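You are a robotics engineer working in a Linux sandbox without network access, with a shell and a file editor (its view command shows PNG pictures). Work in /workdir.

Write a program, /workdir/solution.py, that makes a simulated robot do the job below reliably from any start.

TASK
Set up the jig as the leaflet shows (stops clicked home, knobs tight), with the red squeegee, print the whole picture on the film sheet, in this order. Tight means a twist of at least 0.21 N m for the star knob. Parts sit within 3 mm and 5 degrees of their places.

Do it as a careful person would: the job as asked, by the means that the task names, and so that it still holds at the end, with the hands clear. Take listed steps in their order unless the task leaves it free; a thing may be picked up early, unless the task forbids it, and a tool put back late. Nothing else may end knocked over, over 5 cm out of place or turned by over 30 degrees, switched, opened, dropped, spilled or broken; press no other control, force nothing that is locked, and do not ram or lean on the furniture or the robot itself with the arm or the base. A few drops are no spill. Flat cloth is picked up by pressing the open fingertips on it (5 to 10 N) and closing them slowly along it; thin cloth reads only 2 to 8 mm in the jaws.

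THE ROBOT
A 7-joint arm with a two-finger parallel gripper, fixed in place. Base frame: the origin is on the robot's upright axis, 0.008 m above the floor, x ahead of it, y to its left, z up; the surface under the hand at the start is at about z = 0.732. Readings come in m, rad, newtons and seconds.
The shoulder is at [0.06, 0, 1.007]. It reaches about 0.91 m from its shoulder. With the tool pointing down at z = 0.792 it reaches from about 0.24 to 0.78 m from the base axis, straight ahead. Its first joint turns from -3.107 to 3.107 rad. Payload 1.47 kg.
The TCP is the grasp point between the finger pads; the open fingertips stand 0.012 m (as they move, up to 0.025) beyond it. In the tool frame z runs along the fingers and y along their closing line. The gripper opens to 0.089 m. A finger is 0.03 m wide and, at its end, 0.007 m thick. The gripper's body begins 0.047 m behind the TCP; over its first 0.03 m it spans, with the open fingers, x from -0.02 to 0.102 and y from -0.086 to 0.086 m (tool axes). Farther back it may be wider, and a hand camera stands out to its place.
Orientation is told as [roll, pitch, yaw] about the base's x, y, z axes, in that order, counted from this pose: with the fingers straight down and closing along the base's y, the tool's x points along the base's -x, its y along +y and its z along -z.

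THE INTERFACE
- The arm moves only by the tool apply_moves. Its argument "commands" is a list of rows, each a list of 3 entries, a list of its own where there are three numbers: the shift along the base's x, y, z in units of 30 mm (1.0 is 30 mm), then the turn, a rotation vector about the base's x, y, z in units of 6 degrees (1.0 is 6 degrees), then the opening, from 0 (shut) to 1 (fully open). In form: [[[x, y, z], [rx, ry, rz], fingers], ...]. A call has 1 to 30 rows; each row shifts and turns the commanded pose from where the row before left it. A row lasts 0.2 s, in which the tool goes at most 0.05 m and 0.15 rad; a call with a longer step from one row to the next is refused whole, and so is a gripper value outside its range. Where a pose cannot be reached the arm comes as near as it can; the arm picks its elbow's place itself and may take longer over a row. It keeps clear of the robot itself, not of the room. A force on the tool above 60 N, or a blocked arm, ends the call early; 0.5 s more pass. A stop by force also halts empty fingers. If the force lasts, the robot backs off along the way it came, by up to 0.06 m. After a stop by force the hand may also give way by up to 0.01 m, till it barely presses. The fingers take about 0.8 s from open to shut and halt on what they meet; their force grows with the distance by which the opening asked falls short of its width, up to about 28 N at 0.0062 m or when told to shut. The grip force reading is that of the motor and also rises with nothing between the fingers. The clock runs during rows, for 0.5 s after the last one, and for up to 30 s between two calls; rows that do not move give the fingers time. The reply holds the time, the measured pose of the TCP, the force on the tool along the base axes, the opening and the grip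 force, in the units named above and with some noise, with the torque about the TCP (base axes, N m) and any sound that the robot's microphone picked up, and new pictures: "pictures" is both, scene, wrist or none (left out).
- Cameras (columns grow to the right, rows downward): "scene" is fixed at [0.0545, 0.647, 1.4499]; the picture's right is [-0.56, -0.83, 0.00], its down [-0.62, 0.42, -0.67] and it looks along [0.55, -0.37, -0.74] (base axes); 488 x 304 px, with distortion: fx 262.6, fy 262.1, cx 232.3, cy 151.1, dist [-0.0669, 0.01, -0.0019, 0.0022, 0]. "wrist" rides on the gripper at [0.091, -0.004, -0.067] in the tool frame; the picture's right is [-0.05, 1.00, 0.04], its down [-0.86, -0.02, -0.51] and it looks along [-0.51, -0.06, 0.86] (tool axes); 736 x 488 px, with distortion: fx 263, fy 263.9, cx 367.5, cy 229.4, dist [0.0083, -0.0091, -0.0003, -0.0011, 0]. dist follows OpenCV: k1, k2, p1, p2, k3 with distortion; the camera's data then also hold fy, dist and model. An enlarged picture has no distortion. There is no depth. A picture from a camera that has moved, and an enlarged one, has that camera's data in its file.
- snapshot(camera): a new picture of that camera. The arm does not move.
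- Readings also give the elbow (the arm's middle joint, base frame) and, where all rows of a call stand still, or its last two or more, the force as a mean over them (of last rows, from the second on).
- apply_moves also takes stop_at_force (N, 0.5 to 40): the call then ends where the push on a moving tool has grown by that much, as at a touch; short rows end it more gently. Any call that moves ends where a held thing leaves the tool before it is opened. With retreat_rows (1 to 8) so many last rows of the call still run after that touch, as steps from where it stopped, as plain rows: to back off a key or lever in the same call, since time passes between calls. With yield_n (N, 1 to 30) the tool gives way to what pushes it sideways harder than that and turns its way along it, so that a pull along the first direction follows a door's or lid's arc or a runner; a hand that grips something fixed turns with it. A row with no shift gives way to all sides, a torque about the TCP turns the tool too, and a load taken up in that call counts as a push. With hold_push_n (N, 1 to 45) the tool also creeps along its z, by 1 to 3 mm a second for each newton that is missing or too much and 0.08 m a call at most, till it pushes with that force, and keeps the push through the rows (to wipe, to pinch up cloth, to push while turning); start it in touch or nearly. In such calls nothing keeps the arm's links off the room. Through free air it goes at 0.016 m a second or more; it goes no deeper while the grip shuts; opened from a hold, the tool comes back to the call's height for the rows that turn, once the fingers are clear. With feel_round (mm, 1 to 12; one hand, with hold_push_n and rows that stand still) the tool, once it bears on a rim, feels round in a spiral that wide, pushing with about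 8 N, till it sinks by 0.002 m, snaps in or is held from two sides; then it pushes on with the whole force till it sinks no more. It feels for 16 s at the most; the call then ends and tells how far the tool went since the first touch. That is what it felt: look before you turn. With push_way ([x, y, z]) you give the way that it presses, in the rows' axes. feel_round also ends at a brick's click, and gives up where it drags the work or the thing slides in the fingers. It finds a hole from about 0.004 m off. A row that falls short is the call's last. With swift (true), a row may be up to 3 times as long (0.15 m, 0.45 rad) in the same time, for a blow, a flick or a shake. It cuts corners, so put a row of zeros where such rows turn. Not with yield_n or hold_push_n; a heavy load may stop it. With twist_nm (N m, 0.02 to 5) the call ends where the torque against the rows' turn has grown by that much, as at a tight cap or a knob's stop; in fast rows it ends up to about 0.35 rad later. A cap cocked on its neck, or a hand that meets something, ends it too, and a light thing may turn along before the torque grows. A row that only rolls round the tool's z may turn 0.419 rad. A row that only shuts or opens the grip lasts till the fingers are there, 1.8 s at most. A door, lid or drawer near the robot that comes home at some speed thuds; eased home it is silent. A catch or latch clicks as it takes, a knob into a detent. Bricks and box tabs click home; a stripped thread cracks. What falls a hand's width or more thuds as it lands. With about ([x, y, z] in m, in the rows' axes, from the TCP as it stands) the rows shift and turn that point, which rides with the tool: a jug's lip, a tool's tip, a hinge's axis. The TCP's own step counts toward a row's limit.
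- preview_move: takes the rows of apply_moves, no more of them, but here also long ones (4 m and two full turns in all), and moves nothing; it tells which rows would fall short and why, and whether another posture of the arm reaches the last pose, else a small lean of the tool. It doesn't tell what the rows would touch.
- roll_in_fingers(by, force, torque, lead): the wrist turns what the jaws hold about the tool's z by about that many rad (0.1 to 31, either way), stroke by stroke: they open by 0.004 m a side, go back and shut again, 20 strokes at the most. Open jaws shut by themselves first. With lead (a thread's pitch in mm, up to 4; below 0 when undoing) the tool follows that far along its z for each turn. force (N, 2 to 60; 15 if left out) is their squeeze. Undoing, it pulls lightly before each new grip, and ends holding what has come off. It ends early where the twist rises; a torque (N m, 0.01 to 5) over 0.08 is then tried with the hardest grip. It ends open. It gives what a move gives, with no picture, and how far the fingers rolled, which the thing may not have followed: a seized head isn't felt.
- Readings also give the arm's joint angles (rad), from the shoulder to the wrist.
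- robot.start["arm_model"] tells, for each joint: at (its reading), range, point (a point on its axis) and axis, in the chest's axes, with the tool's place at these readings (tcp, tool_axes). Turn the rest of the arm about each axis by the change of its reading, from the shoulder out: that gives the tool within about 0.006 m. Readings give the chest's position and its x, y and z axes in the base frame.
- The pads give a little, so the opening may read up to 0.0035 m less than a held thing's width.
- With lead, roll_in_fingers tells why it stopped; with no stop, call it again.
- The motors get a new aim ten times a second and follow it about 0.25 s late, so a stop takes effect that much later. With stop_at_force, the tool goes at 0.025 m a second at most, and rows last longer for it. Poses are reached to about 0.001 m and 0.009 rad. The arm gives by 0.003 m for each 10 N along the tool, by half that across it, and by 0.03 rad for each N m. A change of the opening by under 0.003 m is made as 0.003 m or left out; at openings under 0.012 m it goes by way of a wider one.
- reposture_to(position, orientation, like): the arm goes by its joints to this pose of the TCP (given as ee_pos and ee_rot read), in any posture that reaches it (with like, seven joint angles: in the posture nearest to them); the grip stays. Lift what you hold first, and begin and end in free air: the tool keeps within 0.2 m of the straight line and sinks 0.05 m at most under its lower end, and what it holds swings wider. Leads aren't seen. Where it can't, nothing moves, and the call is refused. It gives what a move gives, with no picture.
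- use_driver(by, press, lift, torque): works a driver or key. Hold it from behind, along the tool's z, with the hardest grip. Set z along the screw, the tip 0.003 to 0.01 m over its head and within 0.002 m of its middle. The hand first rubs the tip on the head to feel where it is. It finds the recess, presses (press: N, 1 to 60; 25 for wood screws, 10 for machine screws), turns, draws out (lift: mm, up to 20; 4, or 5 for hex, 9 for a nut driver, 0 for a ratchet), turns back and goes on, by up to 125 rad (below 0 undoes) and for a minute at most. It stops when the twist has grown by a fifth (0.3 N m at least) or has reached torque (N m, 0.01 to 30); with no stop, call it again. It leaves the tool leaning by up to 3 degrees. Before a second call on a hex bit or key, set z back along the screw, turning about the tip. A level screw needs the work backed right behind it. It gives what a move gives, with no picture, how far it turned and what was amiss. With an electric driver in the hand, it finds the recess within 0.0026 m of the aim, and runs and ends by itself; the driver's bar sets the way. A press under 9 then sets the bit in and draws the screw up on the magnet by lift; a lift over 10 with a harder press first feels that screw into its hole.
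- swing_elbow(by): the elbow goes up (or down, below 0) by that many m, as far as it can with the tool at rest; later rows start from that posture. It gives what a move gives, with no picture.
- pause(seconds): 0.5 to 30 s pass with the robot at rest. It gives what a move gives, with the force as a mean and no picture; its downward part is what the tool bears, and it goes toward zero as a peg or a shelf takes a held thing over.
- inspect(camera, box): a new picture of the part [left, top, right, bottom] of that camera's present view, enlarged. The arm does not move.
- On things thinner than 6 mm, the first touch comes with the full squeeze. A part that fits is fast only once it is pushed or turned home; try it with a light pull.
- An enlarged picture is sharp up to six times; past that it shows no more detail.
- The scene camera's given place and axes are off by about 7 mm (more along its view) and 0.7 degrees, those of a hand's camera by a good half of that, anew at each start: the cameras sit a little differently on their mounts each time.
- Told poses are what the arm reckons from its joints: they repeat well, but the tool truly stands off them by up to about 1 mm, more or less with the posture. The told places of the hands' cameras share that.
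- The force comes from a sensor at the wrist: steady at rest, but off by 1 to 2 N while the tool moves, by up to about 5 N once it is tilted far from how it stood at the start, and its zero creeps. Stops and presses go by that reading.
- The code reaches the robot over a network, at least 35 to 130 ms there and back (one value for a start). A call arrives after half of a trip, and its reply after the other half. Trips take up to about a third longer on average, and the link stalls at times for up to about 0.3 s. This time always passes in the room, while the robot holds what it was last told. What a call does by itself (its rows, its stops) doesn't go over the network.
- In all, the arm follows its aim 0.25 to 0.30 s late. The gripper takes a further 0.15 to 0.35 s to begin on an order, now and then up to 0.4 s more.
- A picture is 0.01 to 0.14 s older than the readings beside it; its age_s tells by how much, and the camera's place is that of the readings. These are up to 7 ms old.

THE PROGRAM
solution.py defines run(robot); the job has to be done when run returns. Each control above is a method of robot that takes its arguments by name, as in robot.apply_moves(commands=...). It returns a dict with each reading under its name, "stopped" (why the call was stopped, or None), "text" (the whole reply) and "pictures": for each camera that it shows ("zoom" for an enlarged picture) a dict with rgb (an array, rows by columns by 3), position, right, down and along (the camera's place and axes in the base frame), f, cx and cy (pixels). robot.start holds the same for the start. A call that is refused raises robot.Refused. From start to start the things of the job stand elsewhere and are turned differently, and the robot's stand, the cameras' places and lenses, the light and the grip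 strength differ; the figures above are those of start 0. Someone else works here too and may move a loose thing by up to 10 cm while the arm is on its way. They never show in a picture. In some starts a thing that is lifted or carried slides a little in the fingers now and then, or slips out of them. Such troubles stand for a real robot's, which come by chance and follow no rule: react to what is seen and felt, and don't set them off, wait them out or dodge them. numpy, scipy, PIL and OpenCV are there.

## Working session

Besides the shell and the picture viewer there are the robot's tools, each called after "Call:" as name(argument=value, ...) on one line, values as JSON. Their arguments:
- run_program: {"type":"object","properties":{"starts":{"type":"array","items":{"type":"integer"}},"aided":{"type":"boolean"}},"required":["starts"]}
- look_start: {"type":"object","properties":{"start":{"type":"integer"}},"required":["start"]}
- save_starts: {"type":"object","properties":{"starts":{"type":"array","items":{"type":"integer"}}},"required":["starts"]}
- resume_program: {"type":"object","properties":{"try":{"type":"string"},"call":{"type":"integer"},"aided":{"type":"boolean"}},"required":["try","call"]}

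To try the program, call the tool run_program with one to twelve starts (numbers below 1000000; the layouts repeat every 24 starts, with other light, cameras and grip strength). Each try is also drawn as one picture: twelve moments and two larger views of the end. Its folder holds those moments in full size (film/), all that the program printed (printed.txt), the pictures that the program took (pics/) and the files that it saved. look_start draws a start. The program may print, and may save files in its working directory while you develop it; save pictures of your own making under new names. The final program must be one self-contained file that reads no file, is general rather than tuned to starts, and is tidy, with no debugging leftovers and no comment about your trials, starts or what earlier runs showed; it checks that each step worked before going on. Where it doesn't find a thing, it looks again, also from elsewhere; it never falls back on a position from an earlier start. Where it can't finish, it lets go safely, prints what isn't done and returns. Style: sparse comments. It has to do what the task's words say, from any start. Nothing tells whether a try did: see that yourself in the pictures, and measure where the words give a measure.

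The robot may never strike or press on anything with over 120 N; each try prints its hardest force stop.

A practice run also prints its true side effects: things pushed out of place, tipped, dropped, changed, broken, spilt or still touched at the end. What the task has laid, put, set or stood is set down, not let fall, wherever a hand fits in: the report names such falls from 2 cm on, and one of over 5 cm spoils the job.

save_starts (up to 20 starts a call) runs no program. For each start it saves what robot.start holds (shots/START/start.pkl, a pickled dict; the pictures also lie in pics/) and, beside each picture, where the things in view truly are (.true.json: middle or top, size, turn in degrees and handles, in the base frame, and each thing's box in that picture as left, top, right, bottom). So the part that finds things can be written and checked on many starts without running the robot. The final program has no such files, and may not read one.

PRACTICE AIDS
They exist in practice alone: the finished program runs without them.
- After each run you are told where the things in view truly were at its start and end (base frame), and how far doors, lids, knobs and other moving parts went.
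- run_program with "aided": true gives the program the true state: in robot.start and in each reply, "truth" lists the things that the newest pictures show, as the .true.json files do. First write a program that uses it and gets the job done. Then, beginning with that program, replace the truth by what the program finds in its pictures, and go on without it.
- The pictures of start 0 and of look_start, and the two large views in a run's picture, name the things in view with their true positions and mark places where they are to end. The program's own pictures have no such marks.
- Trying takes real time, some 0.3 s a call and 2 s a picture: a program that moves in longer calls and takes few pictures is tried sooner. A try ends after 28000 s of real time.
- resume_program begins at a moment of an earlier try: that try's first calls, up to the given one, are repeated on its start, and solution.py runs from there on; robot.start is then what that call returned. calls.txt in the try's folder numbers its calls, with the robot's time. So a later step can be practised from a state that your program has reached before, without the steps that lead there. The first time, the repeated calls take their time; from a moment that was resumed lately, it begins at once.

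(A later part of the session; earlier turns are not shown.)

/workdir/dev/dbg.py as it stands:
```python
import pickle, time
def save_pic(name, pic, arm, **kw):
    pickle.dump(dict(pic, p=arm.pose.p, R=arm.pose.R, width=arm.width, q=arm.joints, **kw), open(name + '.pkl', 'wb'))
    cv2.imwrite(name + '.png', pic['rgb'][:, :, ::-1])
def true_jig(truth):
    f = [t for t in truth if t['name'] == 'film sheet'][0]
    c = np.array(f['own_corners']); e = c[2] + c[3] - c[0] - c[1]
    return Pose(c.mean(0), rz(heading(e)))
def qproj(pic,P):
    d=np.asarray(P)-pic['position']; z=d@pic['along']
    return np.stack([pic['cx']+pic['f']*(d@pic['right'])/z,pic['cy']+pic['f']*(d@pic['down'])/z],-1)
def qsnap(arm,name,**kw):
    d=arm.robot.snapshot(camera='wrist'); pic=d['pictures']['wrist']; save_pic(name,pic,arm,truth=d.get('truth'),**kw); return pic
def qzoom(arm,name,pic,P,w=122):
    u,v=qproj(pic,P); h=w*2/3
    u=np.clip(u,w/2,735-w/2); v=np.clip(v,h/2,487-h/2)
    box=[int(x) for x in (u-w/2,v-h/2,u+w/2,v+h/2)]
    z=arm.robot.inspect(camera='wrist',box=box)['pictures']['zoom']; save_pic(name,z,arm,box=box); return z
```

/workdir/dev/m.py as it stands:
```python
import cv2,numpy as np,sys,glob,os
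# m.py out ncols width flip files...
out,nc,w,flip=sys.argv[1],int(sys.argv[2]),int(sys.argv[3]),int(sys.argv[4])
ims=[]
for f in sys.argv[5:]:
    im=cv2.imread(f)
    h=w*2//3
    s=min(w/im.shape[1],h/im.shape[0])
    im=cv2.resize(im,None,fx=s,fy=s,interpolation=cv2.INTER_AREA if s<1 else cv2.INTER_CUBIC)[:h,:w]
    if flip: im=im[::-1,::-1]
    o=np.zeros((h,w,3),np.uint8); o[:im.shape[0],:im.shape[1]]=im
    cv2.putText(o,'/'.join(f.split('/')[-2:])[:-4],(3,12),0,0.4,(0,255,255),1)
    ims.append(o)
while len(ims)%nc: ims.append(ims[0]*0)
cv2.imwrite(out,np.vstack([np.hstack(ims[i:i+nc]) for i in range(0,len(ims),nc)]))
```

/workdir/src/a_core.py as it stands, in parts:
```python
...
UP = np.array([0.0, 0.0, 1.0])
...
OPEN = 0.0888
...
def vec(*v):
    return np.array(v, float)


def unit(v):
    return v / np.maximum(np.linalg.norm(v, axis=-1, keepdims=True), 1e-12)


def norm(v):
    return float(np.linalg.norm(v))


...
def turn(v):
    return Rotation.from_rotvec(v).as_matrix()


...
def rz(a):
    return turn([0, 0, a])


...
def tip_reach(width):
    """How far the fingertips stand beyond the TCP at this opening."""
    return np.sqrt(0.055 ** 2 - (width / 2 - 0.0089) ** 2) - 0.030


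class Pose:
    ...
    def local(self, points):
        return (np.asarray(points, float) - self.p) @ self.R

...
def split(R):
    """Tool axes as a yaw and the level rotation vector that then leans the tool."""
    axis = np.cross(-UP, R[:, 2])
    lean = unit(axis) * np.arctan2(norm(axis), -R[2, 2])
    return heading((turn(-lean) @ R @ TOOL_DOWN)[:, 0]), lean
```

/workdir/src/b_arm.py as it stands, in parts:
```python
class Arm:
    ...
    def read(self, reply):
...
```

Call:
run_program(starts=[0,3,9], aided=true)

```text
start 0: the program ran to its end; ended at 57 s after 47 calls; force stops 0; side effects: none; picture: runs/007_start0/film.png
truly, at the start (base frame, m): teal printing screen middle [0.483, 0.517, 0.745], turned 56.0 degrees; brass spacer middle [0.624, -0.059, 0.746], turned 92.0 degrees; brass spacer middle [0.466, -0.109, 0.746], turned -10.0 degrees; brass spacer middle [0.508, -0.131, 0.746], turned 160.0 degrees; brass spacer middle [0.651, -0.326, 0.746], turned 72.0 degrees; clamp bar middle [0.465, -0.247, 0.737], turned -82.0 degrees; clamp bar middle [0.487, -0.328, 0.737], turned -73.0 degrees; register stop middle [0.601, -0.192, 0.74], turned -80.0 degrees; register stop middle [0.58, -0.079, 0.74], turned 170.0 degrees; star knob middle [0.418, -0.199, 0.745], turned 90.0 degrees; star knob middle [0.415, -0.074, 0.745], turned -97.0 degrees; star knob middle [0.392, -0.115, 0.745], turned 98.0 degrees; star knob middle [0.649, -0.411, 0.745], turned -14.0 degrees; red squeegee middle [0.667, -0.146, 0.789], turned -86.0 degrees; film sheet middle [0.492, 0.141, 0.75], its own corners [[0.375, 0.218, 0.75], [0.389, 0.048, 0.75], [0.608, 0.065, 0.75], [0.595, 0.235, 0.75]], 100% lying open
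truly, at the end (base frame, m): teal printing screen middle [0.483, 0.517, 0.745], turned 56.0 degrees; brass spacer middle [0.624, -0.059, 0.746], turned 92.0 degrees; brass spacer middle [0.466, -0.109, 0.746], turned -10.0 degrees; brass spacer middle [0.508, -0.131, 0.746], turned 160.0 degrees; brass spacer middle [0.651, -0.326, 0.746], turned 72.0 degrees; clamp bar middle [0.465, -0.247, 0.737], turned -82.0 degrees; clamp bar middle [0.487, -0.328, 0.737], turned -73.0 degrees; register stop middle [0.601, -0.192, 0.74], turned -80.0 degrees; register stop middle [0.58, -0.079, 0.74], turned 170.0 degrees; register stop middle [0.698, 0.045, 0.74], turned 89.0 degrees; star knob middle [0.418, -0.199, 0.745], turned 90.0 degrees; star knob middle [0.415, -0.074, 0.745], turned -97.0 degrees; star knob middle [0.392, -0.115, 0.745], turned 98.0 degrees; star knob middle [0.649, -0.411, 0.745], turned -14.0 degrees; red squeegee middle [0.667, -0.146, 0.789], turned -86.0 degrees; film sheet middle [0.492, 0.141, 0.75], its own corners [[0.375, 0.218, 0.75], [0.389, 0.048, 0.75], [0.608, 0.065, 0.75], [0.595, 0.235, 0.75]], 100% lying open
go None [-0.297 -0.176  0.436  2.107  0.463  0.674  2.485] [-0.5  0.4  0.5] [ 3.  2. -3.] | [-0.5  0.1  0.5] [ 3.  2. -3.] | [ 0.6 -0.6 -0.3] [-0. -3.  3.] | [-0.2  0.1  0.3] [-0. -3.  3.] | 
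go None [-0.279 -0.038  0.593  2.126  0.021  1.047  2.869] [-0.   0.9  0.1] [-3.  1. -1.] | [-0.   0.5  0.1] [-3.  1. -1.] | [-0.   0.5  0.1] [-3.  1. -1.] | [-0.   0.6  0.1] [-3.  1. -1.] | 
go None [-0.243 -0.035  0.55   2.126  0.026  1.051  1.785] [-0.2 -0.7  0. ] [3. 5. 3.] | [-0.3 -0.6  0. ] [3. 5. 3.] | [ 0.4  0.4 -0.2] [-2. -2.  3.] | [-0.1 -0.6  0.1] [-2. -2.  3.] | 
go None [-0.188 -0.035  0.501  2.128  0.019  1.049  0.222] [-0.4  0.1 -0.4] [-0.  2.  3.] | [-0.1 -0.2 -0.3] [-0.  2. -1.] | [-0.1 -0.2 -0.3] [-0.  2. -1.] | [0.4 0.7 0.9] [-0.  2. -1.] | 
go None [-0.138 -0.035  0.447  2.126  0.023  1.049 -1.347] [ 0.2 -0.   0.6] [ 5.  2. -2.] | [0.1 0.1 0.6] [ 5.  2. -5.] | [-0.   0.2  0.6] [-2. -5.  4.] | [-0.4  0.4 -0.5] [ 2. -2.  4.] | 
go None [-0.103 -0.037  0.415  2.133  0.017  1.04  -2.417] [-0.5 -0.3 -0.9] [ 2. -1.  1.] | [-0.5 -0.3 -0.9] [ 2. -1. -3.] | [0.6 0.1 0.6] [-6.  5.  8.] | [ 0.1 -0.   0.4] [ 2. -1. -2.] | 
go None [-0.435 -0.36   0.78   2.498  0.274  0.534  0.079] [-0.3  0.3  0. ] [-4.  4. -5.] | [-0.   0.3 -0.2] [-4.  4. -3.] | [-0.1  0.1 -0.2] [ 4. -1. -4.] | [-0.1  0.2 -0.2] [ 4. -1. -4.] | 
go None [-0.565 -0.183  0.171  2.353  0.36   0.641 -0.723] [-0.4 -0.5  0.2] [ 3. -2.  2.] | [-0.3 -0.5  0.3] [ 1. -2. -0.] | [0.4 0.5 0.1] [ 1. -2.  2.] | [-0.5 -0.4 -0.8] [-5.  4.  1.] | 
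go None [ 0.435  0.51   0.705  1.553 -0.756  1.07   1.297] [ 0.7 -1.  -0.5] [-7.  3.  1.] | [-0.4 -0.2 -0.4] [-7.  3.  1.] | [0.1 0.4 0.4] [ 2. -2.  2.] | [-0.1 -0.6 -0.8] [ 0. -2.  1.] |

start 3: the program ran to its end; ended at 67 s after 48 calls; force stops 0; side effects: none; picture: runs/007_start3/film.png
truly, at the start (base frame, m): teal printing screen middle [0.118, 0.649, 0.749], turned 120.0 degrees; brass spacer middle [0.534, 0.103, 0.75], turned -17.0 degrees; brass spacer middle [0.409, 0.151, 0.75], turned 72.0 degrees; brass spacer middle [0.434, 0.076, 0.75], turned -125.0 degrees; brass spacer middle [0.567, 0.258, 0.75], turned -38.0 degrees; clamp bar middle [0.592, 0.046, 0.741], turned -50.0 degrees; clamp bar middle [0.726, 0.009, 0.741], turned 128.0 degrees; register stop middle [0.58, 0.289, 0.744], turned -95.0 degrees; register stop middle [0.558, 0.422, 0.744], turned 68.0 degrees; star knob middle [0.521, 0.321, 0.749], turned -103.0 degrees; star knob middle [0.739, 0.189, 0.749], turned 104.0 degrees; star knob middle [0.406, 0.203, 0.749], turned 123.0 degrees; star knob middle [0.476, 0.174, 0.749], turned 2.0 degrees; red squeegee middle [0.645, 0.285, 0.793], turned -45.0 degrees; film sheet middle [0.324, 0.386, 0.754], its own corners [[0.187, 0.368, 0.754], [0.308, 0.248, 0.754], [0.462, 0.405, 0.754], [0.341, 0.524, 0.754]], 100% lying open; leaflet middle [0.617, 0.643, 0.859], turned -49.0 degrees
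truly, at the end (base frame, m): teal printing screen middle [0.118, 0.649, 0.749], turned 120.0 degrees; brass spacer middle [0.534, 0.103, 0.75], turned -17.0 degrees; brass spacer middle [0.409, 0.151, 0.75], turned 72.0 degrees; brass spacer middle [0.434, 0.076, 0.75], turned -125.0 degrees; brass spacer middle [0.567, 0.258, 0.75], turned -38.0 degrees; clamp bar middle [0.592, 0.046, 0.741], turned -50.0 degrees; clamp bar middle [0.726, 0.009, 0.741], turned 128.0 degrees; register stop middle [0.58, 0.289, 0.744], turned -95.0 degrees; register stop middle [0.558, 0.422, 0.744], turned 68.0 degrees; star knob middle [0.521, 0.321, 0.749], turned -103.0 degrees; star knob middle [0.739, 0.189, 0.749], turned 104.0 degrees; star knob middle [0.406, 0.203, 0.749], turned 123.0 degrees; star knob middle [0.476, 0.174, 0.749], turned 2.0 degrees; red squeegee middle [0.645, 0.285, 0.793], turned -45.0 degrees; film sheet middle [0.324, 0.386, 0.754], its own corners [[0.187, 0.368, 0.754], [0.308, 0.248, 0.754], [0.462, 0.405, 0.754], [0.341, 0.524, 0.754]], 100% lying open
go None [ 0.559 -0.103  0.257  2.032  0.407  0.691  2.475] [0.6 0.3 1.2] [-2. -4. -3.] | [0.1 0.3 0.7] [-2. -4. -0.] | [-0.   0.3  0.9] [ 0.  4. -2.] | [-0.6 -0.3 -0.2] [ 1.  4. -2.] | 
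go None [ 5.860e-01  7.000e-03  3.820e-01  2.072e+00 -2.000e-03  1.063e+00
  2.819e+00] [ 0.4 -1.   0.2] [ 2.  0. -1.] | [ 0.4 -0.7  0.1] [ 1.  3. -1.] | [-0.1  0.7 -0.8] [ 1.  3. -1.] | [-0.8 -0.2  0.2] [-1. -5. -1.] | 
go None [ 0.581  0.003  0.391  2.075 -0.003  1.058  1.747] [-0.5 -0.2  0.1] [ 4. -4.  3.] | [-0.5 -0.2  0.1] [ 4. -4.  1.] | [-0.5 -0.2  0.1] [ 4. -4.  1.] | [ 1.  -0.   0.1] [-2.  8.  1.] | 
go None [ 0.564  0.016  0.408  2.063 -0.01   1.068  0.18 ] [1.  0.3 0. ] [-4. -0.  4.] | [0.9 0.4 0.1] [-4. -1.  1.] | [-0.5 -0.3 -0.1] [-4. -1.  1.] | [ 0.6 -0.3 -0.1] [6. 4. 1.] | 
go None [ 5.500e-01  1.400e-02  4.210e-01  2.063e+00 -2.000e-03  1.072e+00
 -1.391e+00] [-0.1 -0.5  0. ] [-2.  8. -1.] | [-0.1 -0.5  0. ] [-3.  7. -5.] | [0.2 0.7 0. ] [ 2. -5.  4.] | [ 0.1 -0.2  0.2] [ 2. -5.  4.] | 
go None [ 0.541  0.014  0.433  2.065 -0.009  1.07  -2.461] [0.5 0.  0.2] [-4.  2.  2.] | [0.6 0.  0.2] [-5.  2. -1.] | [-0.3  0.3  0.2] [ 4. -1. -2.] | [ 0.1 -0.   0.3] [0. 0. 3.] | 
go None [ 0.457 -0.26   0.529  2.464  0.113  0.513  0.117] [-0.4 -0.7  0.1] [2. 5. 1.] | [-0.4 -0.7  0.1] [1. 4. 2.] | [0.5 0.2 0. ] [-3. -4.  2.] | [0.2 0.2 0. ] [1. 3. 2.] | 
go None [ 0.258 -0.087  0.038  2.243  0.323  0.66  -0.724] [ 0.5 -0.   0. ] [3. 3. 5.] | [ 0.1  0.1 -0.2] [1. 3. 2.] | [ 0.2  0.1 -0.2] [1. 3. 2.] | [-0.   0.2 -0.3] [-3. -4. -7.] | 
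go None [ 1.227  0.431  0.52   1.599 -0.639  0.995  1.204] [ 0.4 -0.3 -0.1] [ -2.  -7. -10.] | [-0.5 -0.3 -0.2] [-2. -5. -7.] | [-0.4  0.   0.3] [2. 2. 3.] | [ 0.9 -0.5  0.1] [1. 3. 2.] |

start 9: the program ran to its end; ended at 56 s after 47 calls; force stops 0; side effects: none; picture: runs/007_start9/film.png
truly, at the start (base frame, m): teal printing screen middle [0.476, 0.335, 0.762], turned -165.0 degrees; brass spacer middle [0.253, -0.28, 0.763], turned 32.0 degrees; brass spacer middle [0.376, -0.326, 0.763], turned -34.0 degrees; brass spacer middle [0.462, -0.33, 0.763], turned 93.0 degrees; brass spacer middle [0.632, -0.171, 0.763], turned -160.0 degrees; clamp bar middle [0.349, -0.457, 0.754], turned -97.0 degrees; clamp bar middle [0.353, -0.534, 0.754], turned -98.0 degrees; register stop middle [0.473, -0.266, 0.758], turned -127.0 degrees; register stop middle [0.26, -0.585, 0.758], turned 16.0 degrees; register stop middle [0.461, -0.372, 0.758], turned -158.0 degrees; star knob middle [0.632, -0.467, 0.763], turned -152.0 degrees; star knob middle [0.308, -0.388, 0.763], turned -27.0 degrees; star knob middle [0.401, -0.593, 0.763], turned 65.0 degrees; star knob middle [0.623, -0.415, 0.763], turned 107.0 degrees; red squeegee middle [0.528, -0.392, 0.807], turned -95.0 degrees; film sheet middle [0.399, -0.081, 0.768], its own corners [[0.297, 0.013, 0.768], [0.283, -0.156, 0.768], [0.502, -0.174, 0.768], [0.516, -0.005, 0.768]], 100% lying open
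truly, at the end (base frame, m): teal printing screen middle [0.476, 0.335, 0.762], turned -165.0 degrees; brass spacer middle [0.253, -0.28, 0.763], turned 32.0 degrees; brass spacer middle [0.376, -0.326, 0.763], turned -34.0 degrees; brass spacer middle [0.462, -0.33, 0.763], turned 93.0 degrees; brass spacer middle [0.632, -0.171, 0.763], turned -160.0 degrees; clamp bar middle [0.349, -0.457, 0.754], turned -97.0 degrees; clamp bar middle [0.353, -0.534, 0.754], turned -98.0 degrees; register stop middle [0.473, -0.266, 0.758], turned -127.0 degrees; register stop middle [0.461, -0.372, 0.758], turned -158.0 degrees; star knob middle [0.632, -0.467, 0.763], turned -152.0 degrees; star knob middle [0.308, -0.388, 0.763], turned -27.0 degrees; star knob middle [0.401, -0.593, 0.763], turned 65.0 degrees; star knob middle [0.623, -0.415, 0.763], turned 107.0 degrees; red squeegee middle [0.528, -0.392, 0.807], turned -95.0 degrees; film sheet middle [0.399, -0.081, 0.768], its own corners [[0.297, 0.013, 0.768], [0.283, -0.156, 0.768], [0.502, -0.174, 0.768], [0.516, -0.005, 0.768]], 100% lying open
go None [-0.749 -0.431  0.251  2.243  0.667  1.002  1.993] [-0.2 -0.4 -0.5] [-1.  1.  1.] | [-0.  -0.4 -0.1] [-0. -0.  4.] | [-0.1 -0.4 -0.2] [ 0. -1. -5.] | [0.5 0.3 0.1] [-0. -0.  4.] | 
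go None [-0.801 -0.473  0.506  2.433  0.243  1.141  2.279] [-0.1  0.6 -0.2] [-3.  1. -1.] | [ 0.3  0.6 -0.1] [-3.  2. -1.] | [-0.6 -0.3 -0.2] [ 1. -3. -1.] | [ 0.1  0.5 -0.2] [ 3. -2. -1.] | 
go None [-0.588 -0.431  0.321  2.433  0.143  1.126  1.293] [0.3 0.4 0.2] [-3.  2.  4.] | [0.4 0.6 0.1] [-3.  2.  4.] | [-0.2 -0.2  0.3] [-3.  2.  4.] | [ 0.  -0.   0.3] [ 4. -3. -6.] | 
go None [-0.333 -0.407  0.091  2.433  0.04   1.119 -0.182] [ 0.7 -0.  -0.1] [ 2.  4. -6.] | [ 0.6 -0.  -0.1] [ 2.  4. -6.] | [-0.4 -0.4  0. ] [ 2.  4. -6.] | [0.2 0.2 0. ] [-4. -3.  3.] | 
go None [-0.049 -0.421 -0.168  2.443 -0.073  1.11  -1.665] [-0.2  0.1 -0.1] [ 2. -5.  7.] | [-0.3  0.2 -0.1] [ 2. -5.  6.] | [0.2 0.1 0.5] [ 2.  2. -1.] | [ 0.2  0.3 -0.5] [ 2.  2. -1.] | 
go None [ 0.115 -0.431 -0.312  2.436 -0.143  1.122 -2.672] [-0.1 -0.2 -0.4] [1. 2. 4.] | [ 0.  -0.1 -0.4] [1. 2. 1.] | [ 0.  -0.1 -0.4] [0. 0. 1.] | [ 0.  -0.3  0.7] [0. 0. 1.] | 
go None [-0.407 -0.723  0.14   2.779  0.271  0.709 -0.37 ] [-0.1  0.4  0.4] [ 7.  3. -1.] | [-0.1  0.4  0.7] [5. 4. 1.] | [ 0.6 -0.3 -0.5] [-2. -3.  1.] | [-0.7 -0.1  0.4] [-0. -3.  1.] | 
go None [-0.525 -0.119 -0.45   2.192  0.354  0.831 -1.103] [-0.8 -0.2  0.4] [ 2. -1. -5.] | [-0.7 -0.1  0.3] [-0. -1. -6.] | [0.6 0.1 0.2] [-0. -1.  3.] | [-0.9 -0.1 -0.6] [-0. -1.  3.] | 
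go None [-0.14  -0.339  0.84   2.321 -0.049  0.77   0.817] [-0.5  0.1 -0.5] [-8.  3. -0.] | [-0.2  0.  -0.5] [-6.  4.  3.] | [-0.4 -0.1  0.5] [-0. -1. -7.] | [ 0.3  0.8 -0.6] [-0. -1.  1.] |
```

```bash
cd /workdir; python3 dev/m.py v/a.png 3 660 1 runs/007_start{0,3,9}/l1.png runs/007_start{0,3,9}/c5.png runs/007_start{0,3,9}/s0.png
```

```text
(no output)
```

View /workdir/v/a.png

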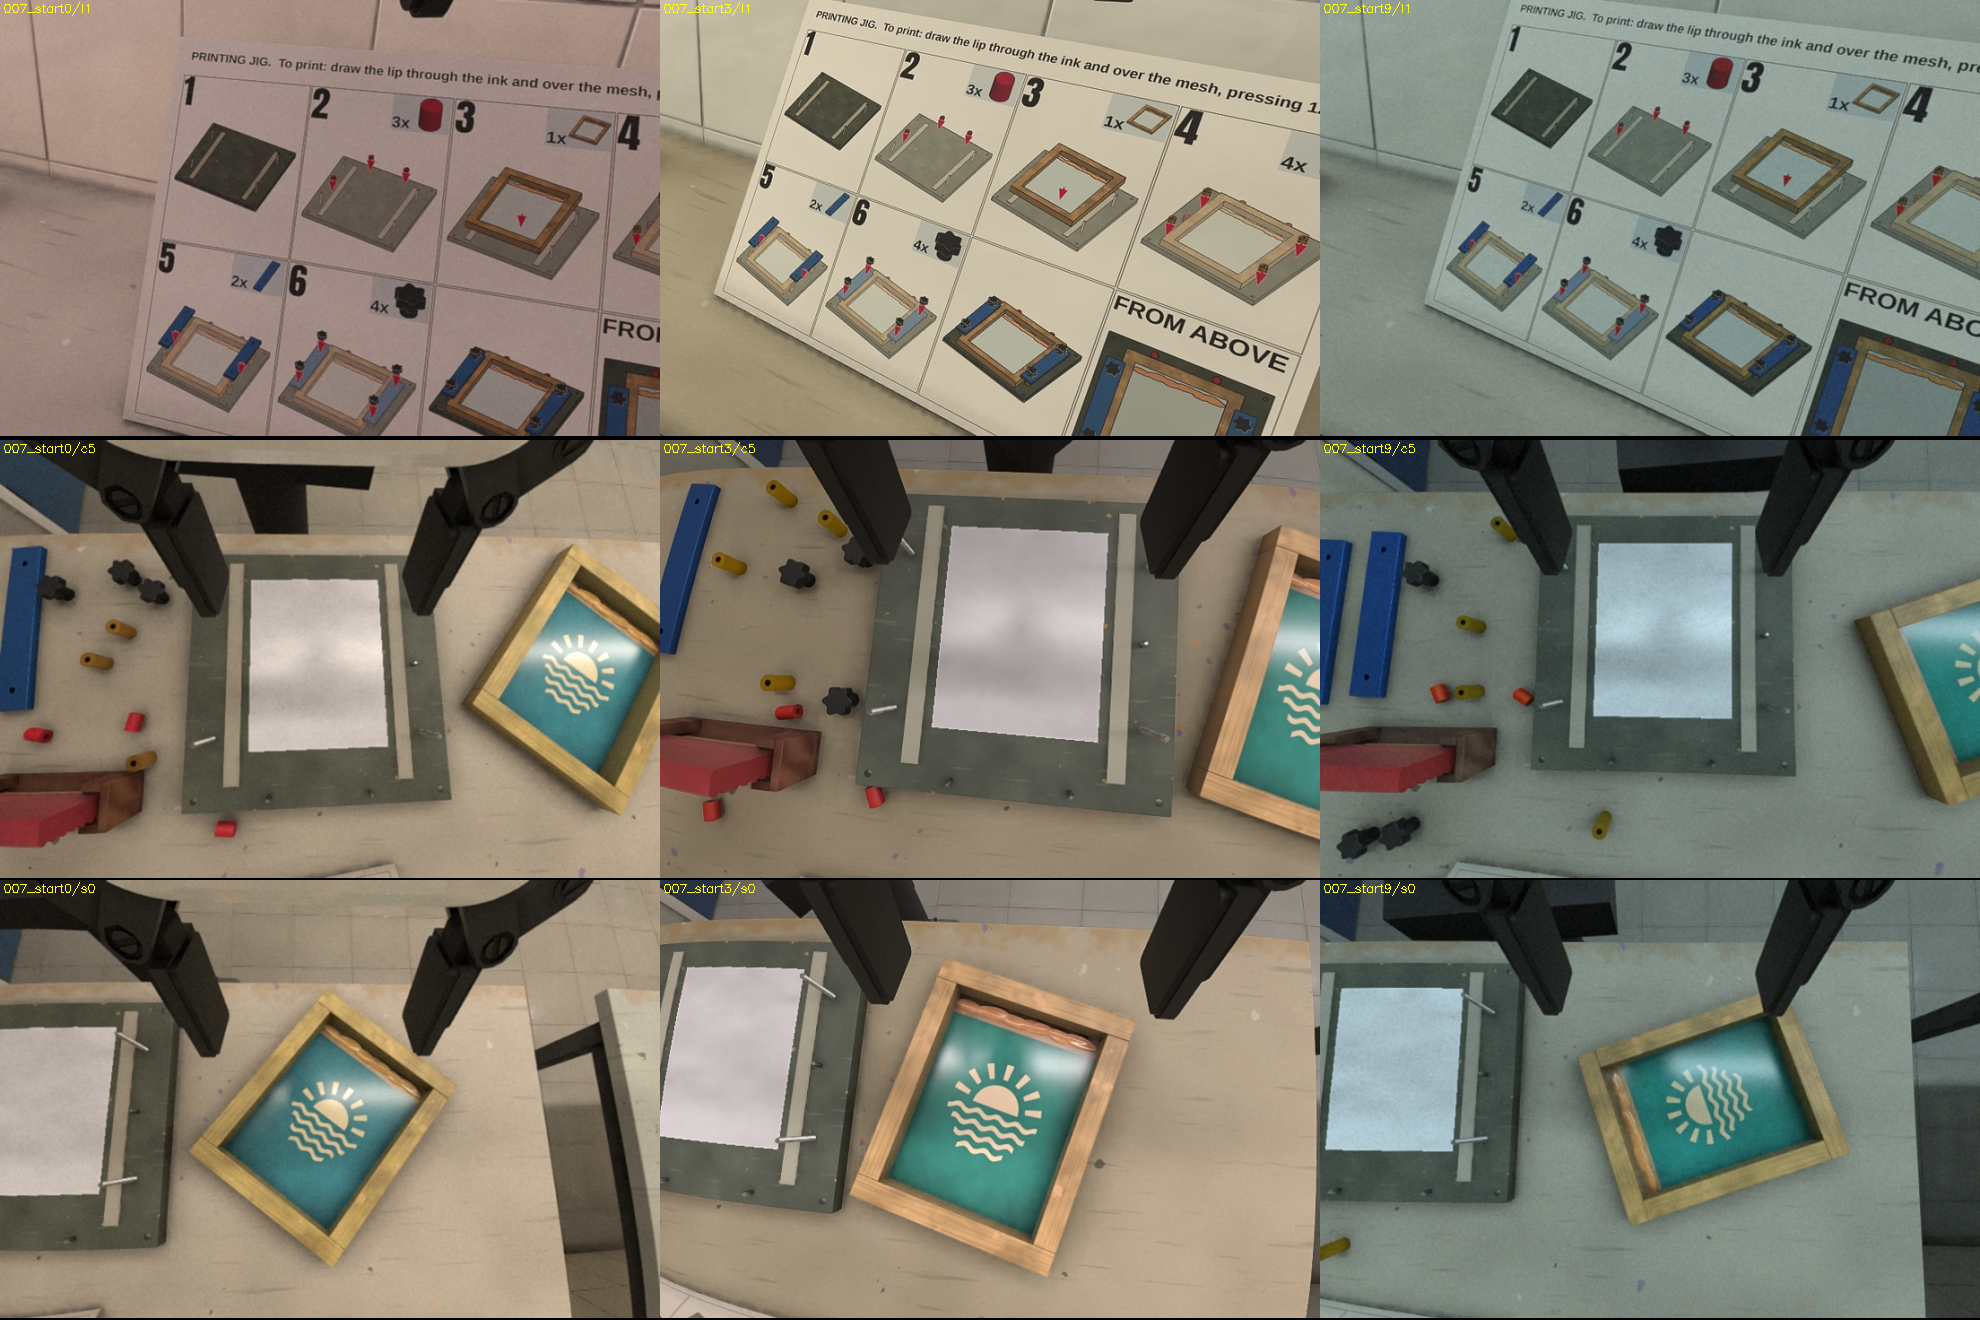

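```bash
cd /workdir; cat > src/c_view.py <<'E'
def box_corners(x, y, z):
    return np.array(list(itertools.product(x, y, z)), float)


def hand_pieces(width):
    """The fingers and their links as convex pieces in the tool frame."""
    tip, h = tip_reach(width), width / 2
    pieces = []
    for s in (-1, 1):
        pieces.append(np.r_[box_corners((-0.015, 0.015), (s * h, s * (h + 0.007)), [tip]),
                            box_corners((-0.016, 0.016), (s * h, s * (h + 0.014)), [tip - 0.042])])
        pieces.append(np.r_[box_corners((-0.016, 0.016), (s * (h + 0.002), s * (h + 0.018)), [tip - 0.038]),
                            box_corners((-0.018, 0.018), (s * (h + 0.002), s * (h + 0.040)), [tip - 0.062]),
                            box_corners((-0.018, 0.018), (s * 0.012, s * 0.055), [-0.095])])
    return pieces


class View:
    """A picture with its camera. The told place of the camera is corrected by `mount`."""

    def __init__(self, picture, mount=None, tool=None, width=OPEN):
        self.rgb = np.asarray(picture["rgb"], np.float32)
        self.size = vec(*self.rgb.shape[1::-1])
        u, _, vt = np.linalg.svd(np.c_[picture["right"], picture["down"], picture["along"]])
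        self.told = Pose(picture["position"], u @ vt)
        self.f = vec(picture["f"], picture.get("fy", picture["f"]))
        self.centre = vec(picture["cx"], picture["cy"])
        self.dist = np.array(picture.get("dist", np.zeros(5)), float)
        self.tool, self.width = tool, width
        self.remount(mount or Pose())

    def remount(self, mount):
        self.pose = self.told * mount
        self.clear = np.ones(self.rgb.shape[:2], np.uint8)
        if self.tool is not None:
            body = box_corners((-0.02, 0.022), (-0.04, 0.04), (-0.045, -0.08))
            for piece in hand_pieces(self.width) + [body]:
                hull = cv2.convexHull(np.round(self.project(self.tool(piece))).astype(np.int32))
                cv2.fillConvexPoly(self.clear, hull, 0)
                cv2.polylines(self.clear, [hull], True, 0, int(self.f[0] * 0.035))

    def bend(self, xy):
        k1, k2, p1, p2, k3 = self.dist
        x, y = xy[..., 0], xy[..., 1]
        r2 = np.minimum(x * x + y * y, 1.3 * np.sum((self.size / 2 / self.f) ** 2))
        k = 1 + r2 * (k1 + r2 * (k2 + r2 * k3))
        return np.stack([x * k + 2 * p1 * x * y + p2 * (r2 + 2 * x * x),
                         y * k + p1 * (r2 + 2 * y * y) + 2 * p2 * x * y], -1)

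    def project(self, points, pose=None):
        q = (pose or self.pose).local(points)
        xy = q[..., :2] / np.maximum(q[..., 2:], 0.1 * np.abs(q[..., :2]).max(-1, keepdims=True) + 1e-9)
        return self.bend(xy) * self.f + self.centre

    def rays(self, pixels):
        seen = (np.asarray(pixels, float) - self.centre) / self.f
        xy = seen.copy()
        for _ in range(12):
            xy += 0.8 * (seen - self.bend(xy))
        return unit(np.concatenate([xy, np.ones_like(xy[..., :1])], -1) @ self.pose.R.T)

    def on_level(self, pixels, z):
        rays = self.rays(pixels)
        return self.pose.p + rays * ((z - self.pose.p[2]) / np.minimum(rays[..., 2:], -1e-3))

    @staticmethod
    def sample(image, pixels, how=cv2.INTER_LINEAR):
        flat = pixels.reshape(-1, 2).astype(np.float32)
        grid = np.resize(flat, (len(flat) // 512 + 1, 512, 2))
        out = cv2.remap(image, grid, None, how, borderMode=cv2.BORDER_REPLICATE)
        return out.reshape(-1, *image.shape[2:])[:len(flat)].reshape(*pixels.shape[:-1], *image.shape[2:])

    def shows(self, pixels, margin=2):
        inside = np.all((pixels >= margin) & (pixels <= self.size - 1 - margin), -1)
        return inside & (self.sample(self.clear, pixels, cv2.INTER_NEAREST) > 0)

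    def plan(self, frame, xs, ys, image=None):
        """The picture laid flat on the frame's xy plane, indexed [x, y], and where it is valid."""
        x, y = np.meshgrid(xs, ys, indexing="ij")
        pixels = self.project(frame(np.stack([x, y, 0 * x], -1)))
        return self.sample(self.rgb if image is None else image, pixels), self.shows(pixels)

    def find_edges(self, image, pixels, normals, reach):
        """Along each normal, the place within reach where the image drops most steeply, and by how much."""
        step = max(0.5, reach / 40)
        offsets = np.arange(-int(reach / step) - 4, int(reach / step) + 5) * step
        spots = pixels[:, None] + normals[:, None] * offsets[:, None]
        slope = -ndimage.gaussian_filter1d(self.sample(image, spots), 1.6, axis=1, order=1, mode="nearest") / step
        best = 3 + slope[:, 3:-3].argmax(1)
        a, b, c = (slope[np.arange(len(best)), best + k] for k in (-1, 0, 1))
        shift = offsets[best] + step * np.clip(0.5 * (a - c) / np.minimum(a - 2 * b + c, -1e-9), -1, 1)
        found = pixels + normals * shift[:, None]
        good = self.shows(pixels) & self.shows(found, 4) & (b >= a) & (b >= c)
        return found, np.where(good, b, 0.0)

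    def edge_normals(self, points, tangents, outward):
        pixels = self.project(points)
        along = unit(self.project(points + 1e-4 * tangents) - pixels)
        normals = np.c_[along[:, 1], -along[:, 0]]
        return pixels, normals * np.sign(np.sum(normals * (self.project(points + 1e-4 * outward) - pixels), 1))[:, None]


def rectangle_edges(x, y, z, gap=0.004, trim=0.005):
    """Points along a level rectangle's sides, with their tangents and outward directions."""
    corners = np.array([(x[0], y[0], z), (x[1], y[0], z), (x[1], y[1], z), (x[0], y[1], z)], float)
    rows = []
    for a, b in zip(corners, np.roll(corners, -1, 0)):
        t = unit(b - a)
        for s in np.linspace(trim, norm(b - a) - trim, max(3, int(norm(b - a) / gap))):
            rows.append((a + s * t, t, np.cross(t, UP)))
    return np.array(rows)
E
cat > dev/lib.py <<'E'
import glob,sys,os,json
for _f in sorted(glob.glob('/workdir/src/*.py'))+['/workdir/dev/dbg.py']:
    exec(compile(open(_f).read(),_f,'exec'))
np.set_printoptions(suppress=True,precision=4,linewidth=180)
def load(f,mount=None):
    d=pickle.load(open(f,'rb')); v=View(d,mount or (Pose(*d['mount']) if 'mount' in d else None),Pose(d['p'],d['R']),d.get('width',OPEN)); v.d=d; return v
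def show(ims,nc=1,out='/workdir/v/a.png'):
    ims=[np.clip(i if i.ndim==3 else np.dstack([i]*3),0,255).astype(np.uint8)[:,:,::-1] for i in ims]
    h=max(i.shape[0] for i in ims); w=max(i.shape[1] for i in ims)
    ims=[np.pad(i,((0,h-i.shape[0]),(0,w-i.shape[1]),(0,0))) for i in ims]
    while len(ims)%nc: ims.append(ims[0]*0)
    cv2.imwrite(out,np.vstack([np.hstack(ims[i:i+nc]) for i in range(0,len(ims),nc)]))
def dots(im,px,c=(0,255,0),r=1):
    for p in np.reshape(px,(-1,2)): cv2.circle(im,tuple(int(v) for v in np.round(np.clip(p,-9999,9999)*16)),int(r*16),c,-1,cv2.LINE_AA,4)
    return im
E
cat > /tmp/a.py <<'E'
exec(open('dev/lib.py').read())
out=[];msk=[]
for s in (0,3,9):
    V=[load(f'runs/007_start{s}/c{i}.pkl') for i in range(6)]
    J=true_jig(V[0].d['truth']); J0=J; M=Pose()
    E=rectangle_edges((-.11,.11),(-.085,.085),0)
    for reach in (12,4,2):
        obs=[]
        for v in V:
            px,n=v.edge_normals(J(E[:,0]),E[:,1]@J.R.T,E[:,2]@J.R.T)
            f,st=v.find_edges(v.rgb.mean(2),px,n,reach); ok=st>8
            obs.append((v,E[ok,0],f[ok],n[ok]))
        def un(x): return Pose(x[:3],turn(x[3:6])),Pose(J0.p+x[6:9],J0.R@rz(x[9]))
        def res(x):
            m,j=un(x)
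            return np.concatenate([((v.project(j(P*[1+x[11],1+x[12],1]),v.told*m)-f)*n).sum(1)+x[10] for v,P,f,n in obs])
        r=least_squares(res,np.zeros(13),loss='soft_l1',f_scale=0.3); M,J=un(r.x)
        for v in V: v.remount(M)
    print(s,r.x*1000,np.std(r.fun),len(r.fun))
    pickle.dump(((M.p,M.R),(J.p,J.R)),open(f'runs/007_start{s}/cal.pkl','wb'))
    xs=np.arange(-.17,.2,.0005); ys=np.arange(-.17,.17,.0005)
    P=[v.plan(J,xs,ys) for v in V]
    out.append(1.5*sum(p*w[...,None] for p,w in P)/np.maximum(1,sum(w*1 for p,w in P))[...,None])
    z=load(f'runs/007_start{s}/c6.pkl',M)
    for v in (V[5],z):
        px,n=v.edge_normals(J(E[:,0]),E[:,1]@J.R.T,E[:,2]@J.R.T); f,st=v.find_edges(v.rgb.mean(2),px,n,3); ok=st>8
        A=np.c_[n,n*(px-v.centre)/100][ok]; print(np.linalg.lstsq(A,((f-px)*n).sum(1)[ok],rcond=None)[0],v.f,v.centre,v.told.p)
    im=V[1].rgb.copy()*1.5; im[cv2.Canny(V[1].clear*255,50,100)>0]=(255,0,0); msk.append(im[:,:680])
show(out+msk,3)
E
python3 /tmp/a.py
```

```text
0 [-54279.5703  -8576.3211 -12215.3561    478.2418    676.0175    217.2705  12814.7935   -340.1841 -43706.9755    -98.1362  -4283.0156 403037.336  408552.6098] 1.5170668266700944 87
[0. 0. 0. 0.] [263.  263.9] [367.5 229.4] [0.5491 0.1499 1.0466]
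[0. 0. 0. 0.] [311.8 311.8] [340.1 225.4] [0.5491 0.1499 1.0466]
3 [0. 0. 0. 0. 0. 0. 0. 0. 0. 0. 0. 0. 0.] nan 0
[-0.346   1.5673  0.8559  0.8877] [306.9 305.6] [350.2 245.4] [0.3591 0.4278 1.0433]
[-0.2553  1.8221  0.9028  0.811 ] [356.8 356.8] [392.9 204.9] [0.3591 0.4278 1.0433]
9 [   3.843    -8.9714  -11.7839  -14.0641    7.8492   -1.6058   -1.4223   -0.7885  -14.7218    6.4878 -618.06     96.2712   99.9498] 1.0026730825713892 320
[0. 0. 0. 0.] [268.1 268.3] [357.2 238.2] [ 0.4615 -0.0806  1.0653]
[0. 0. 0. 0.] [329.4 329.4] [365.7 195.3] [ 0.4615 -0.0806  1.0653]
numpy/_core/_methods.py:222: RuntimeWarning: Degrees of freedom <= 0 for slice
  ret = _var(a, axis=axis, dtype=dtype, out=out, ddof=ddof,
numpy/_core/_methods.py:180: RuntimeWarning: invalid value encountered in divide
  arrmean = um.true_divide(arrmean, div, out=arrmean,
numpy/_core/_methods.py:214: RuntimeWarning: invalid value encountered in scalar divide
  ret = ret.dtype.type(ret / rcount)
```

View /workdir/v/a.png

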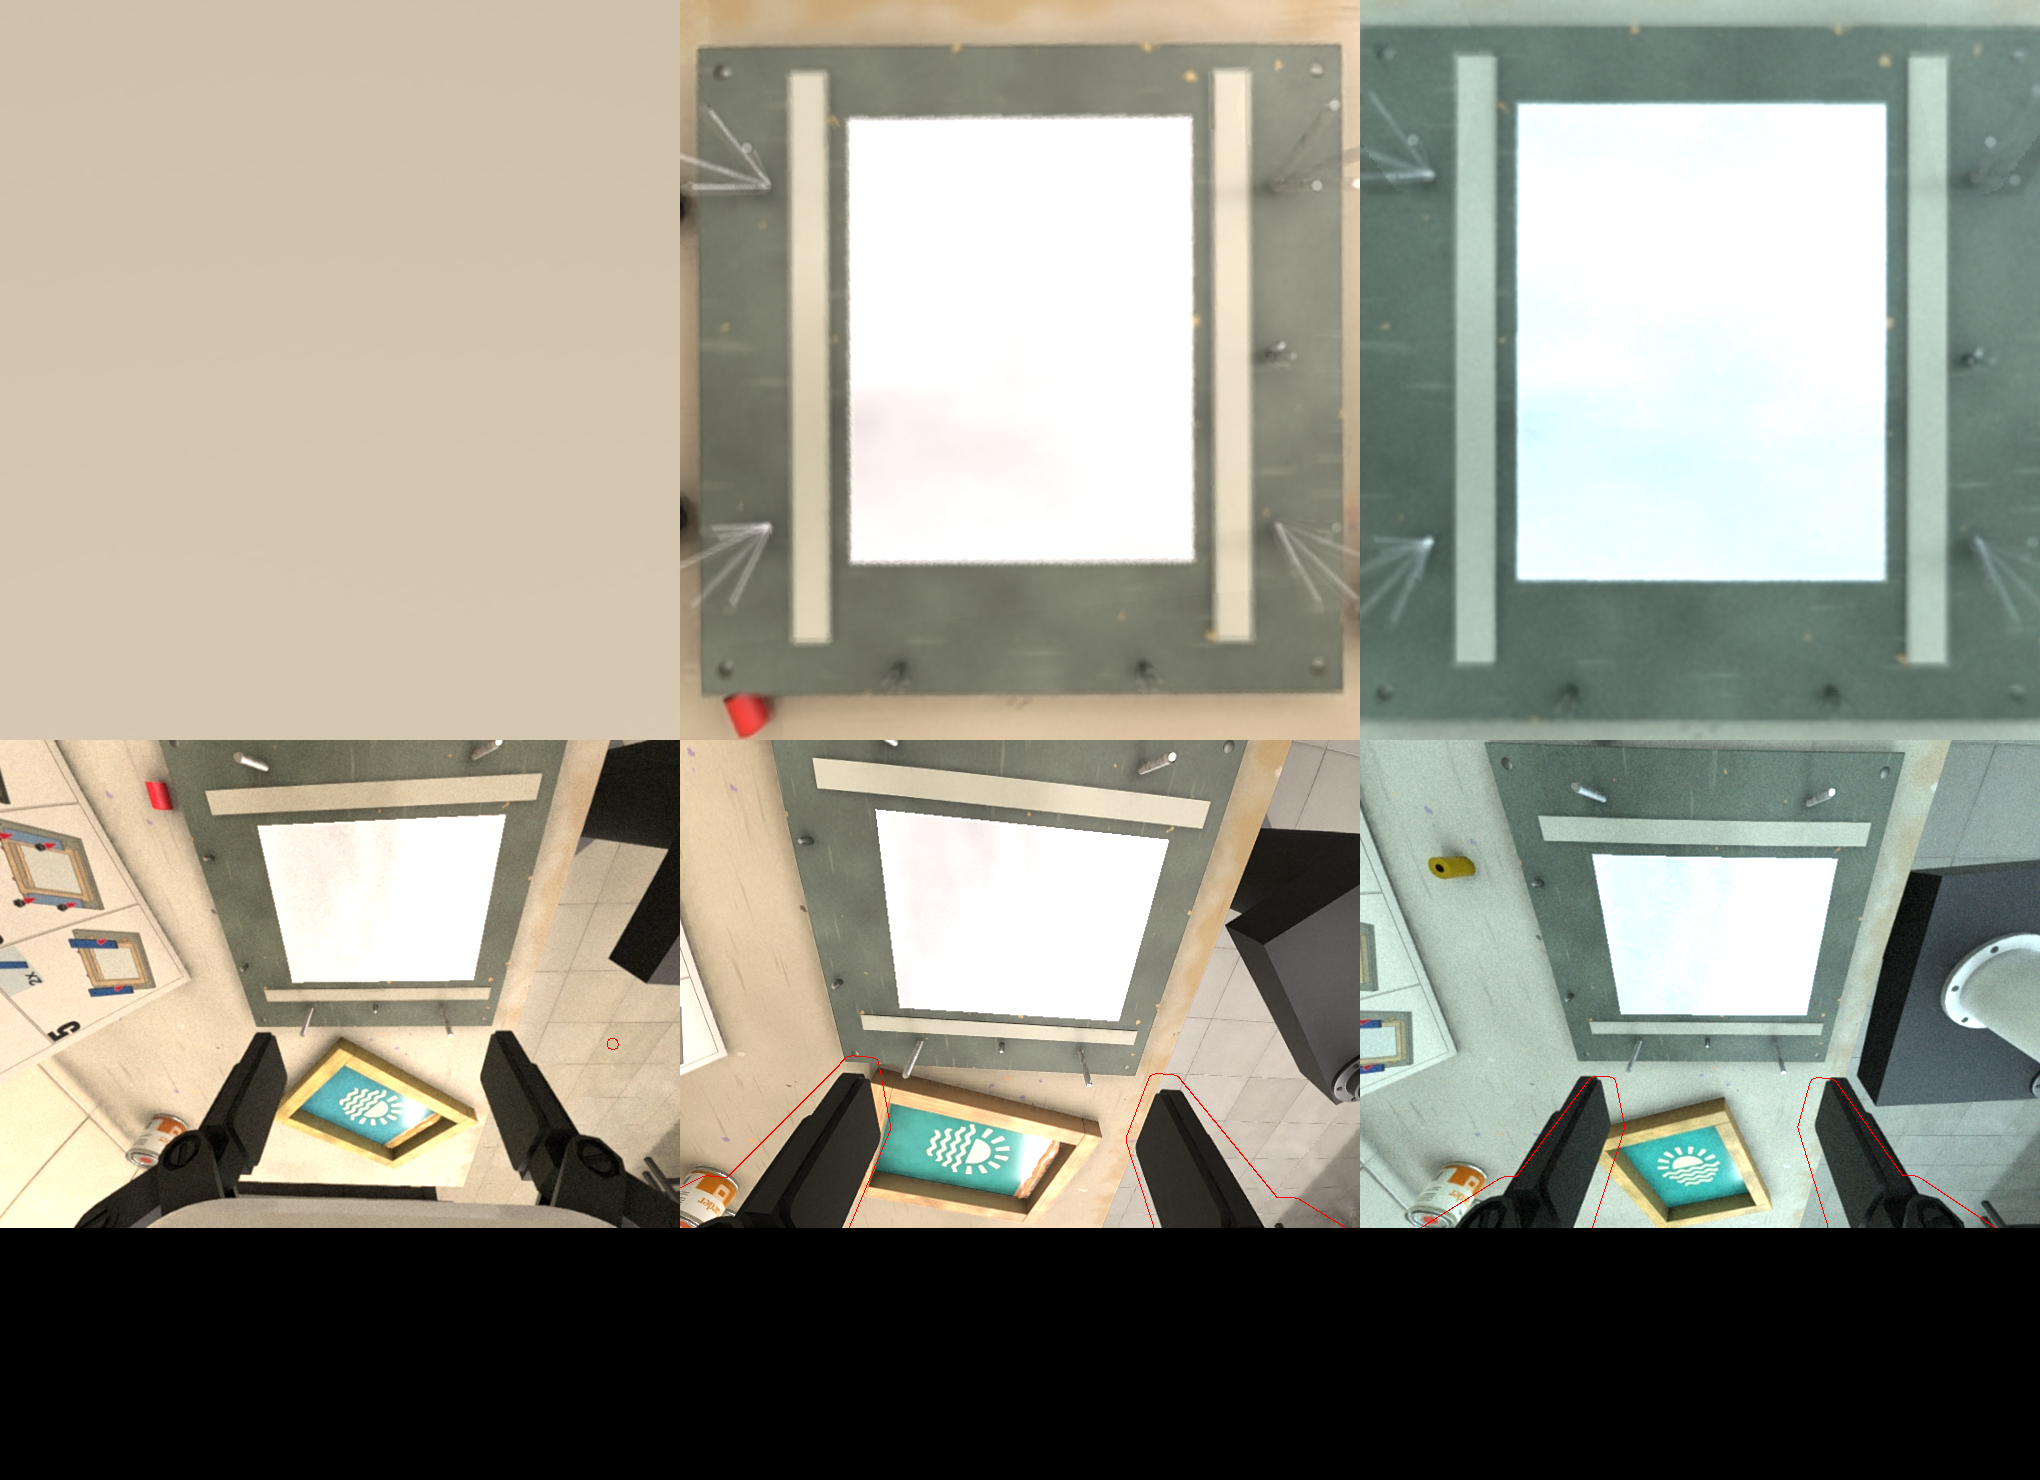

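```bash
cd /workdir; cat > /tmp/a.py <<'E'
exec(open('dev/lib.py').read())
def model(g):
    L=[(rectangle_edges((-.11,.11),(-.085,.085),0,gap=1e9),1)]
    R=[((-.11,.11),(-.085,.085),0,1),((g[0],g[1]),(g[2],g[3]),g[6],1),((g[0],g[1]),(g[4],g[5]),g[6],1),((g[7],g[8]),(g[9],g[10]),g[11],-1)]
    rows=[]
    for i,(x,y,z,s) in enumerate(R):
        c=np.array([(x[0], y[0], z), (x[1], y[0], z), (x[1], y[1], z), (x[0], y[1], z)])
        for k in range(4):
            a,b=c[k],c[(k+1)%4]; t=unit(b-a); short=i in(1,2) and k%2
            for u in (np.linspace(.25,.75,6) if short else np.linspace(.03,.97,50)): rows.append((a+u*(b-a),t,s*np.cross(t,UP),(i,0,0)))
    return np.array(rows)
g0=np.array([-.14,.14,.099,.117,-.117,-.099,.002,-.145,.175,-.16,.16,-.0005])
E0=model(g0); dE=np.stack([(model(g0+1e-3*e)-E0)[:,0]/1e-3 for e in np.eye(12)],-1)
for s in (0,3,9):
    V=[load(f'runs/007_start{s}/{i}.pkl') for i in 'c0 c1 c2 c3 c4 c5'.split()]
    J=true_jig(V[0].d['truth']); J0=J; M=Pose(); E=E0
    for reach in (12,4,2,2):
        obs=[]
        for v in V:
            px,n=v.edge_normals(J(E[:,0]),E[:,1]@J.R.T,E[:,2]@J.R.T)
            f,st=v.find_edges(v.rgb.mean(2),px,n,reach); ok=(st>8)&((E[:,3,0]==0)|(reach<10))
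            obs.append((v,ok,f[ok],n[ok]))
        def un(x): return Pose(x[:3],turn(x[3:6])),Pose(J0.p+x[6:9],J0.R@turn(x[9:12]))
        def res(x):
            m,j=un(x); P=E0[:,0]+dE@x[14:]; b=np.where(E0[:,3,0]==0,x[12],x[13])
            return np.concatenate([((v.project(j(P[ok]),v.told*m)-f)*n).sum(1)+b[ok] for v,ok,f,n in obs]+[x[13:]*1])
        r=least_squares(res,np.zeros(26),loss='soft_l1',f_scale=0.3); M,J=un(r.x); E=model(g0+r.x[14:])
        for v in V: v.remount(M)
    print(s,(r.x[:14]*1000).round(2),np.std(r.fun),np.median(abs(r.fun)),len(r.fun)); print('   ',((g0+r.x[14:])*1000).round(2))
    pickle.dump(((M.p,M.R),(J.p,J.R)),open(f'runs/007_start{s}/cal.pkl','wb'))
    z=load(f'runs/007_start{s}/c6.pkl',M)
    for v in V+[z]:
        px,n=v.edge_normals(J(E[:,0]),E[:,1]@J.R.T,E[:,2]@J.R.T); f,st=v.find_edges(v.rgb.mean(2),px,n,3); ok=st>8
        A=np.c_[n,n*(px-v.centre)/100][ok]; b=((f-px)*n).sum(1)[ok]; x=np.linalg.lstsq(A,b,rcond=None)[0]
        r=least_squares(lambda x:((v.project(Pose(J.p+x[:3],turn(x[3:])@J.R)(E[ok,0]))-f[ok])*n[ok]).sum(1),np.zeros(6),loss='soft_l1',f_scale=0.3)
        print('      ',x.round(2),np.median(abs(b-A@x)).round(3),(r.x*1000).round(2),np.median(abs(r.fun)).round(3))
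E
python3 /tmp/a.py
```

```text
0 [  5.11   0.58  -2.82  -4.5    3.56  -3.38  -0.02   0.05   0.74   2.19  -0.08   2.65 244.29  66.44] 0.23315538229125563 0.11928623190966495 3313
    [-140.06  148.05   95.22  113.05 -112.97  -94.9     1.52 -146.96  176.03 -160.18  159.85   -1.18]
       [ 0.01 -0.01  0.07  0.08] 0.121 [-0.13 -0.01  0.15 -0.51 -0.68 -0.31] 0.12
       [-0.    0.04  0.14  0.06] 0.114 [-0.01 -0.03  0.36 -1.43 -0.05 -0.07] 0.111
       [ 0.03 -0.11  0.05  0.11] 0.148 [ 0.22  0.02  0.04 -0.89  0.1  -0.25] 0.141
       [-0.16 -0.04  0.03  0.02] 0.176 [-0.12  0.04  0.05  0.77  0.66  0.04] 0.166
       [ 0.08  0.15 -0.02  0.01] 0.144 [ 0.12  0.01  0.05 -0.29 -0.82  0.35] 0.145
       [-0.01 -0.    0.05  0.01] 0.144 [ 0.11  0.07  0.07 -1.36  1.18 -0.13] 0.139
       [ 0.2   0.01  0.02 -0.09] 0.116 [-0.02 -0.14 -0.07 -1.29  0.21 -0.15] 0.118
3 [  0.34  -1.42   1.64  -0.19  -0.4    0.32  -0.09   0.04   0.94   0.69   0.15   4.76 -63.82  41.74] 0.24351070823865922 0.1182237162447589 3113
    [-124.13  137.64   95.03  112.77 -112.72  -94.75    1.69 -146.9   176.07 -160.09  159.93   -1.53]
       [ 0.16 -0.1   0.01 -0.02] 0.1 [-0.16 -0.05 -0.07  0.23 -0.25 -0.33] 0.092
       [-0.01 -0.07 -0.05 -0.04] 0.115 [-0.01 -0.04 -0.1   0.29 -0.3  -0.02] 0.11
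       [-0.06 -0.14 -0.01 -0.06] 0.124 [-0.02  0.04 -0.07  1.16 -0.26 -0.47] 0.118
       [ 0.07  0.01 -0.05 -0.02] 0.132 [ 0.04 -0.   -0.11  0.08 -0.2   0.2 ] 0.127
       [-0.08 -0.   -0.02 -0.12] 0.107 [ 0.11  0.03 -0.08 -0.72  0.09  0.08] 0.106
       [ 0.01 -0.    0.02  0.01] 0.125 [-0.07  0.05  0.08 -1.25 -1.68  0.06] 0.12
       [ 0.13  0.04  0.06 -0.04] 0.106 [-0.02 -0.06  0.09 -0.51 -1.36 -0.07] 0.125
9 [  3.61   0.43  -2.55   1.49   7.07   1.47  -0.34  -0.33   0.77  -0.46   0.54   2.24 111.45  47.67] 0.2178954959008707 0.12731992269016704 3511
    [-131.84  147.79   95.09  112.93 -112.78  -94.73    1.64 -146.88  176.   -159.97  159.9    -1.4 ]
       [-0.07 -0.04 -0.01 -0.04] 0.095 [ 0.01 -0.11 -0.12  0.78 -0.19 -0.42] 0.094
       [-0.2   0.08  0.01  0.03] 0.116 [0.28 0.   0.09 0.78 1.16 0.18] 0.11
       [ 0.07  0.11 -0.01 -0.04] 0.124 [-0.11 -0.04  0.02 -0.41  0.54 -0.13] 0.117
       [0.04 0.06 0.05 0.01] 0.143 [ 0.07 -0.04  0.08 -0.26  0.26  0.46] 0.133
       [ 0.04 -0.17  0.07  0.05] 0.111 [-0.14  0.15  0.05  0.11  0.19  0.11] 0.109
       [-0.    0.    0.01 -0.02] 0.111 [ 0.08  0.02  0.   -0.29  1.44  0.07] 0.107
       [ 0.03 -0.04  0.06  0.01] 0.111 [ 0.12 -0.01  0.12 -0.41  1.32 -0.14] 0.125
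```

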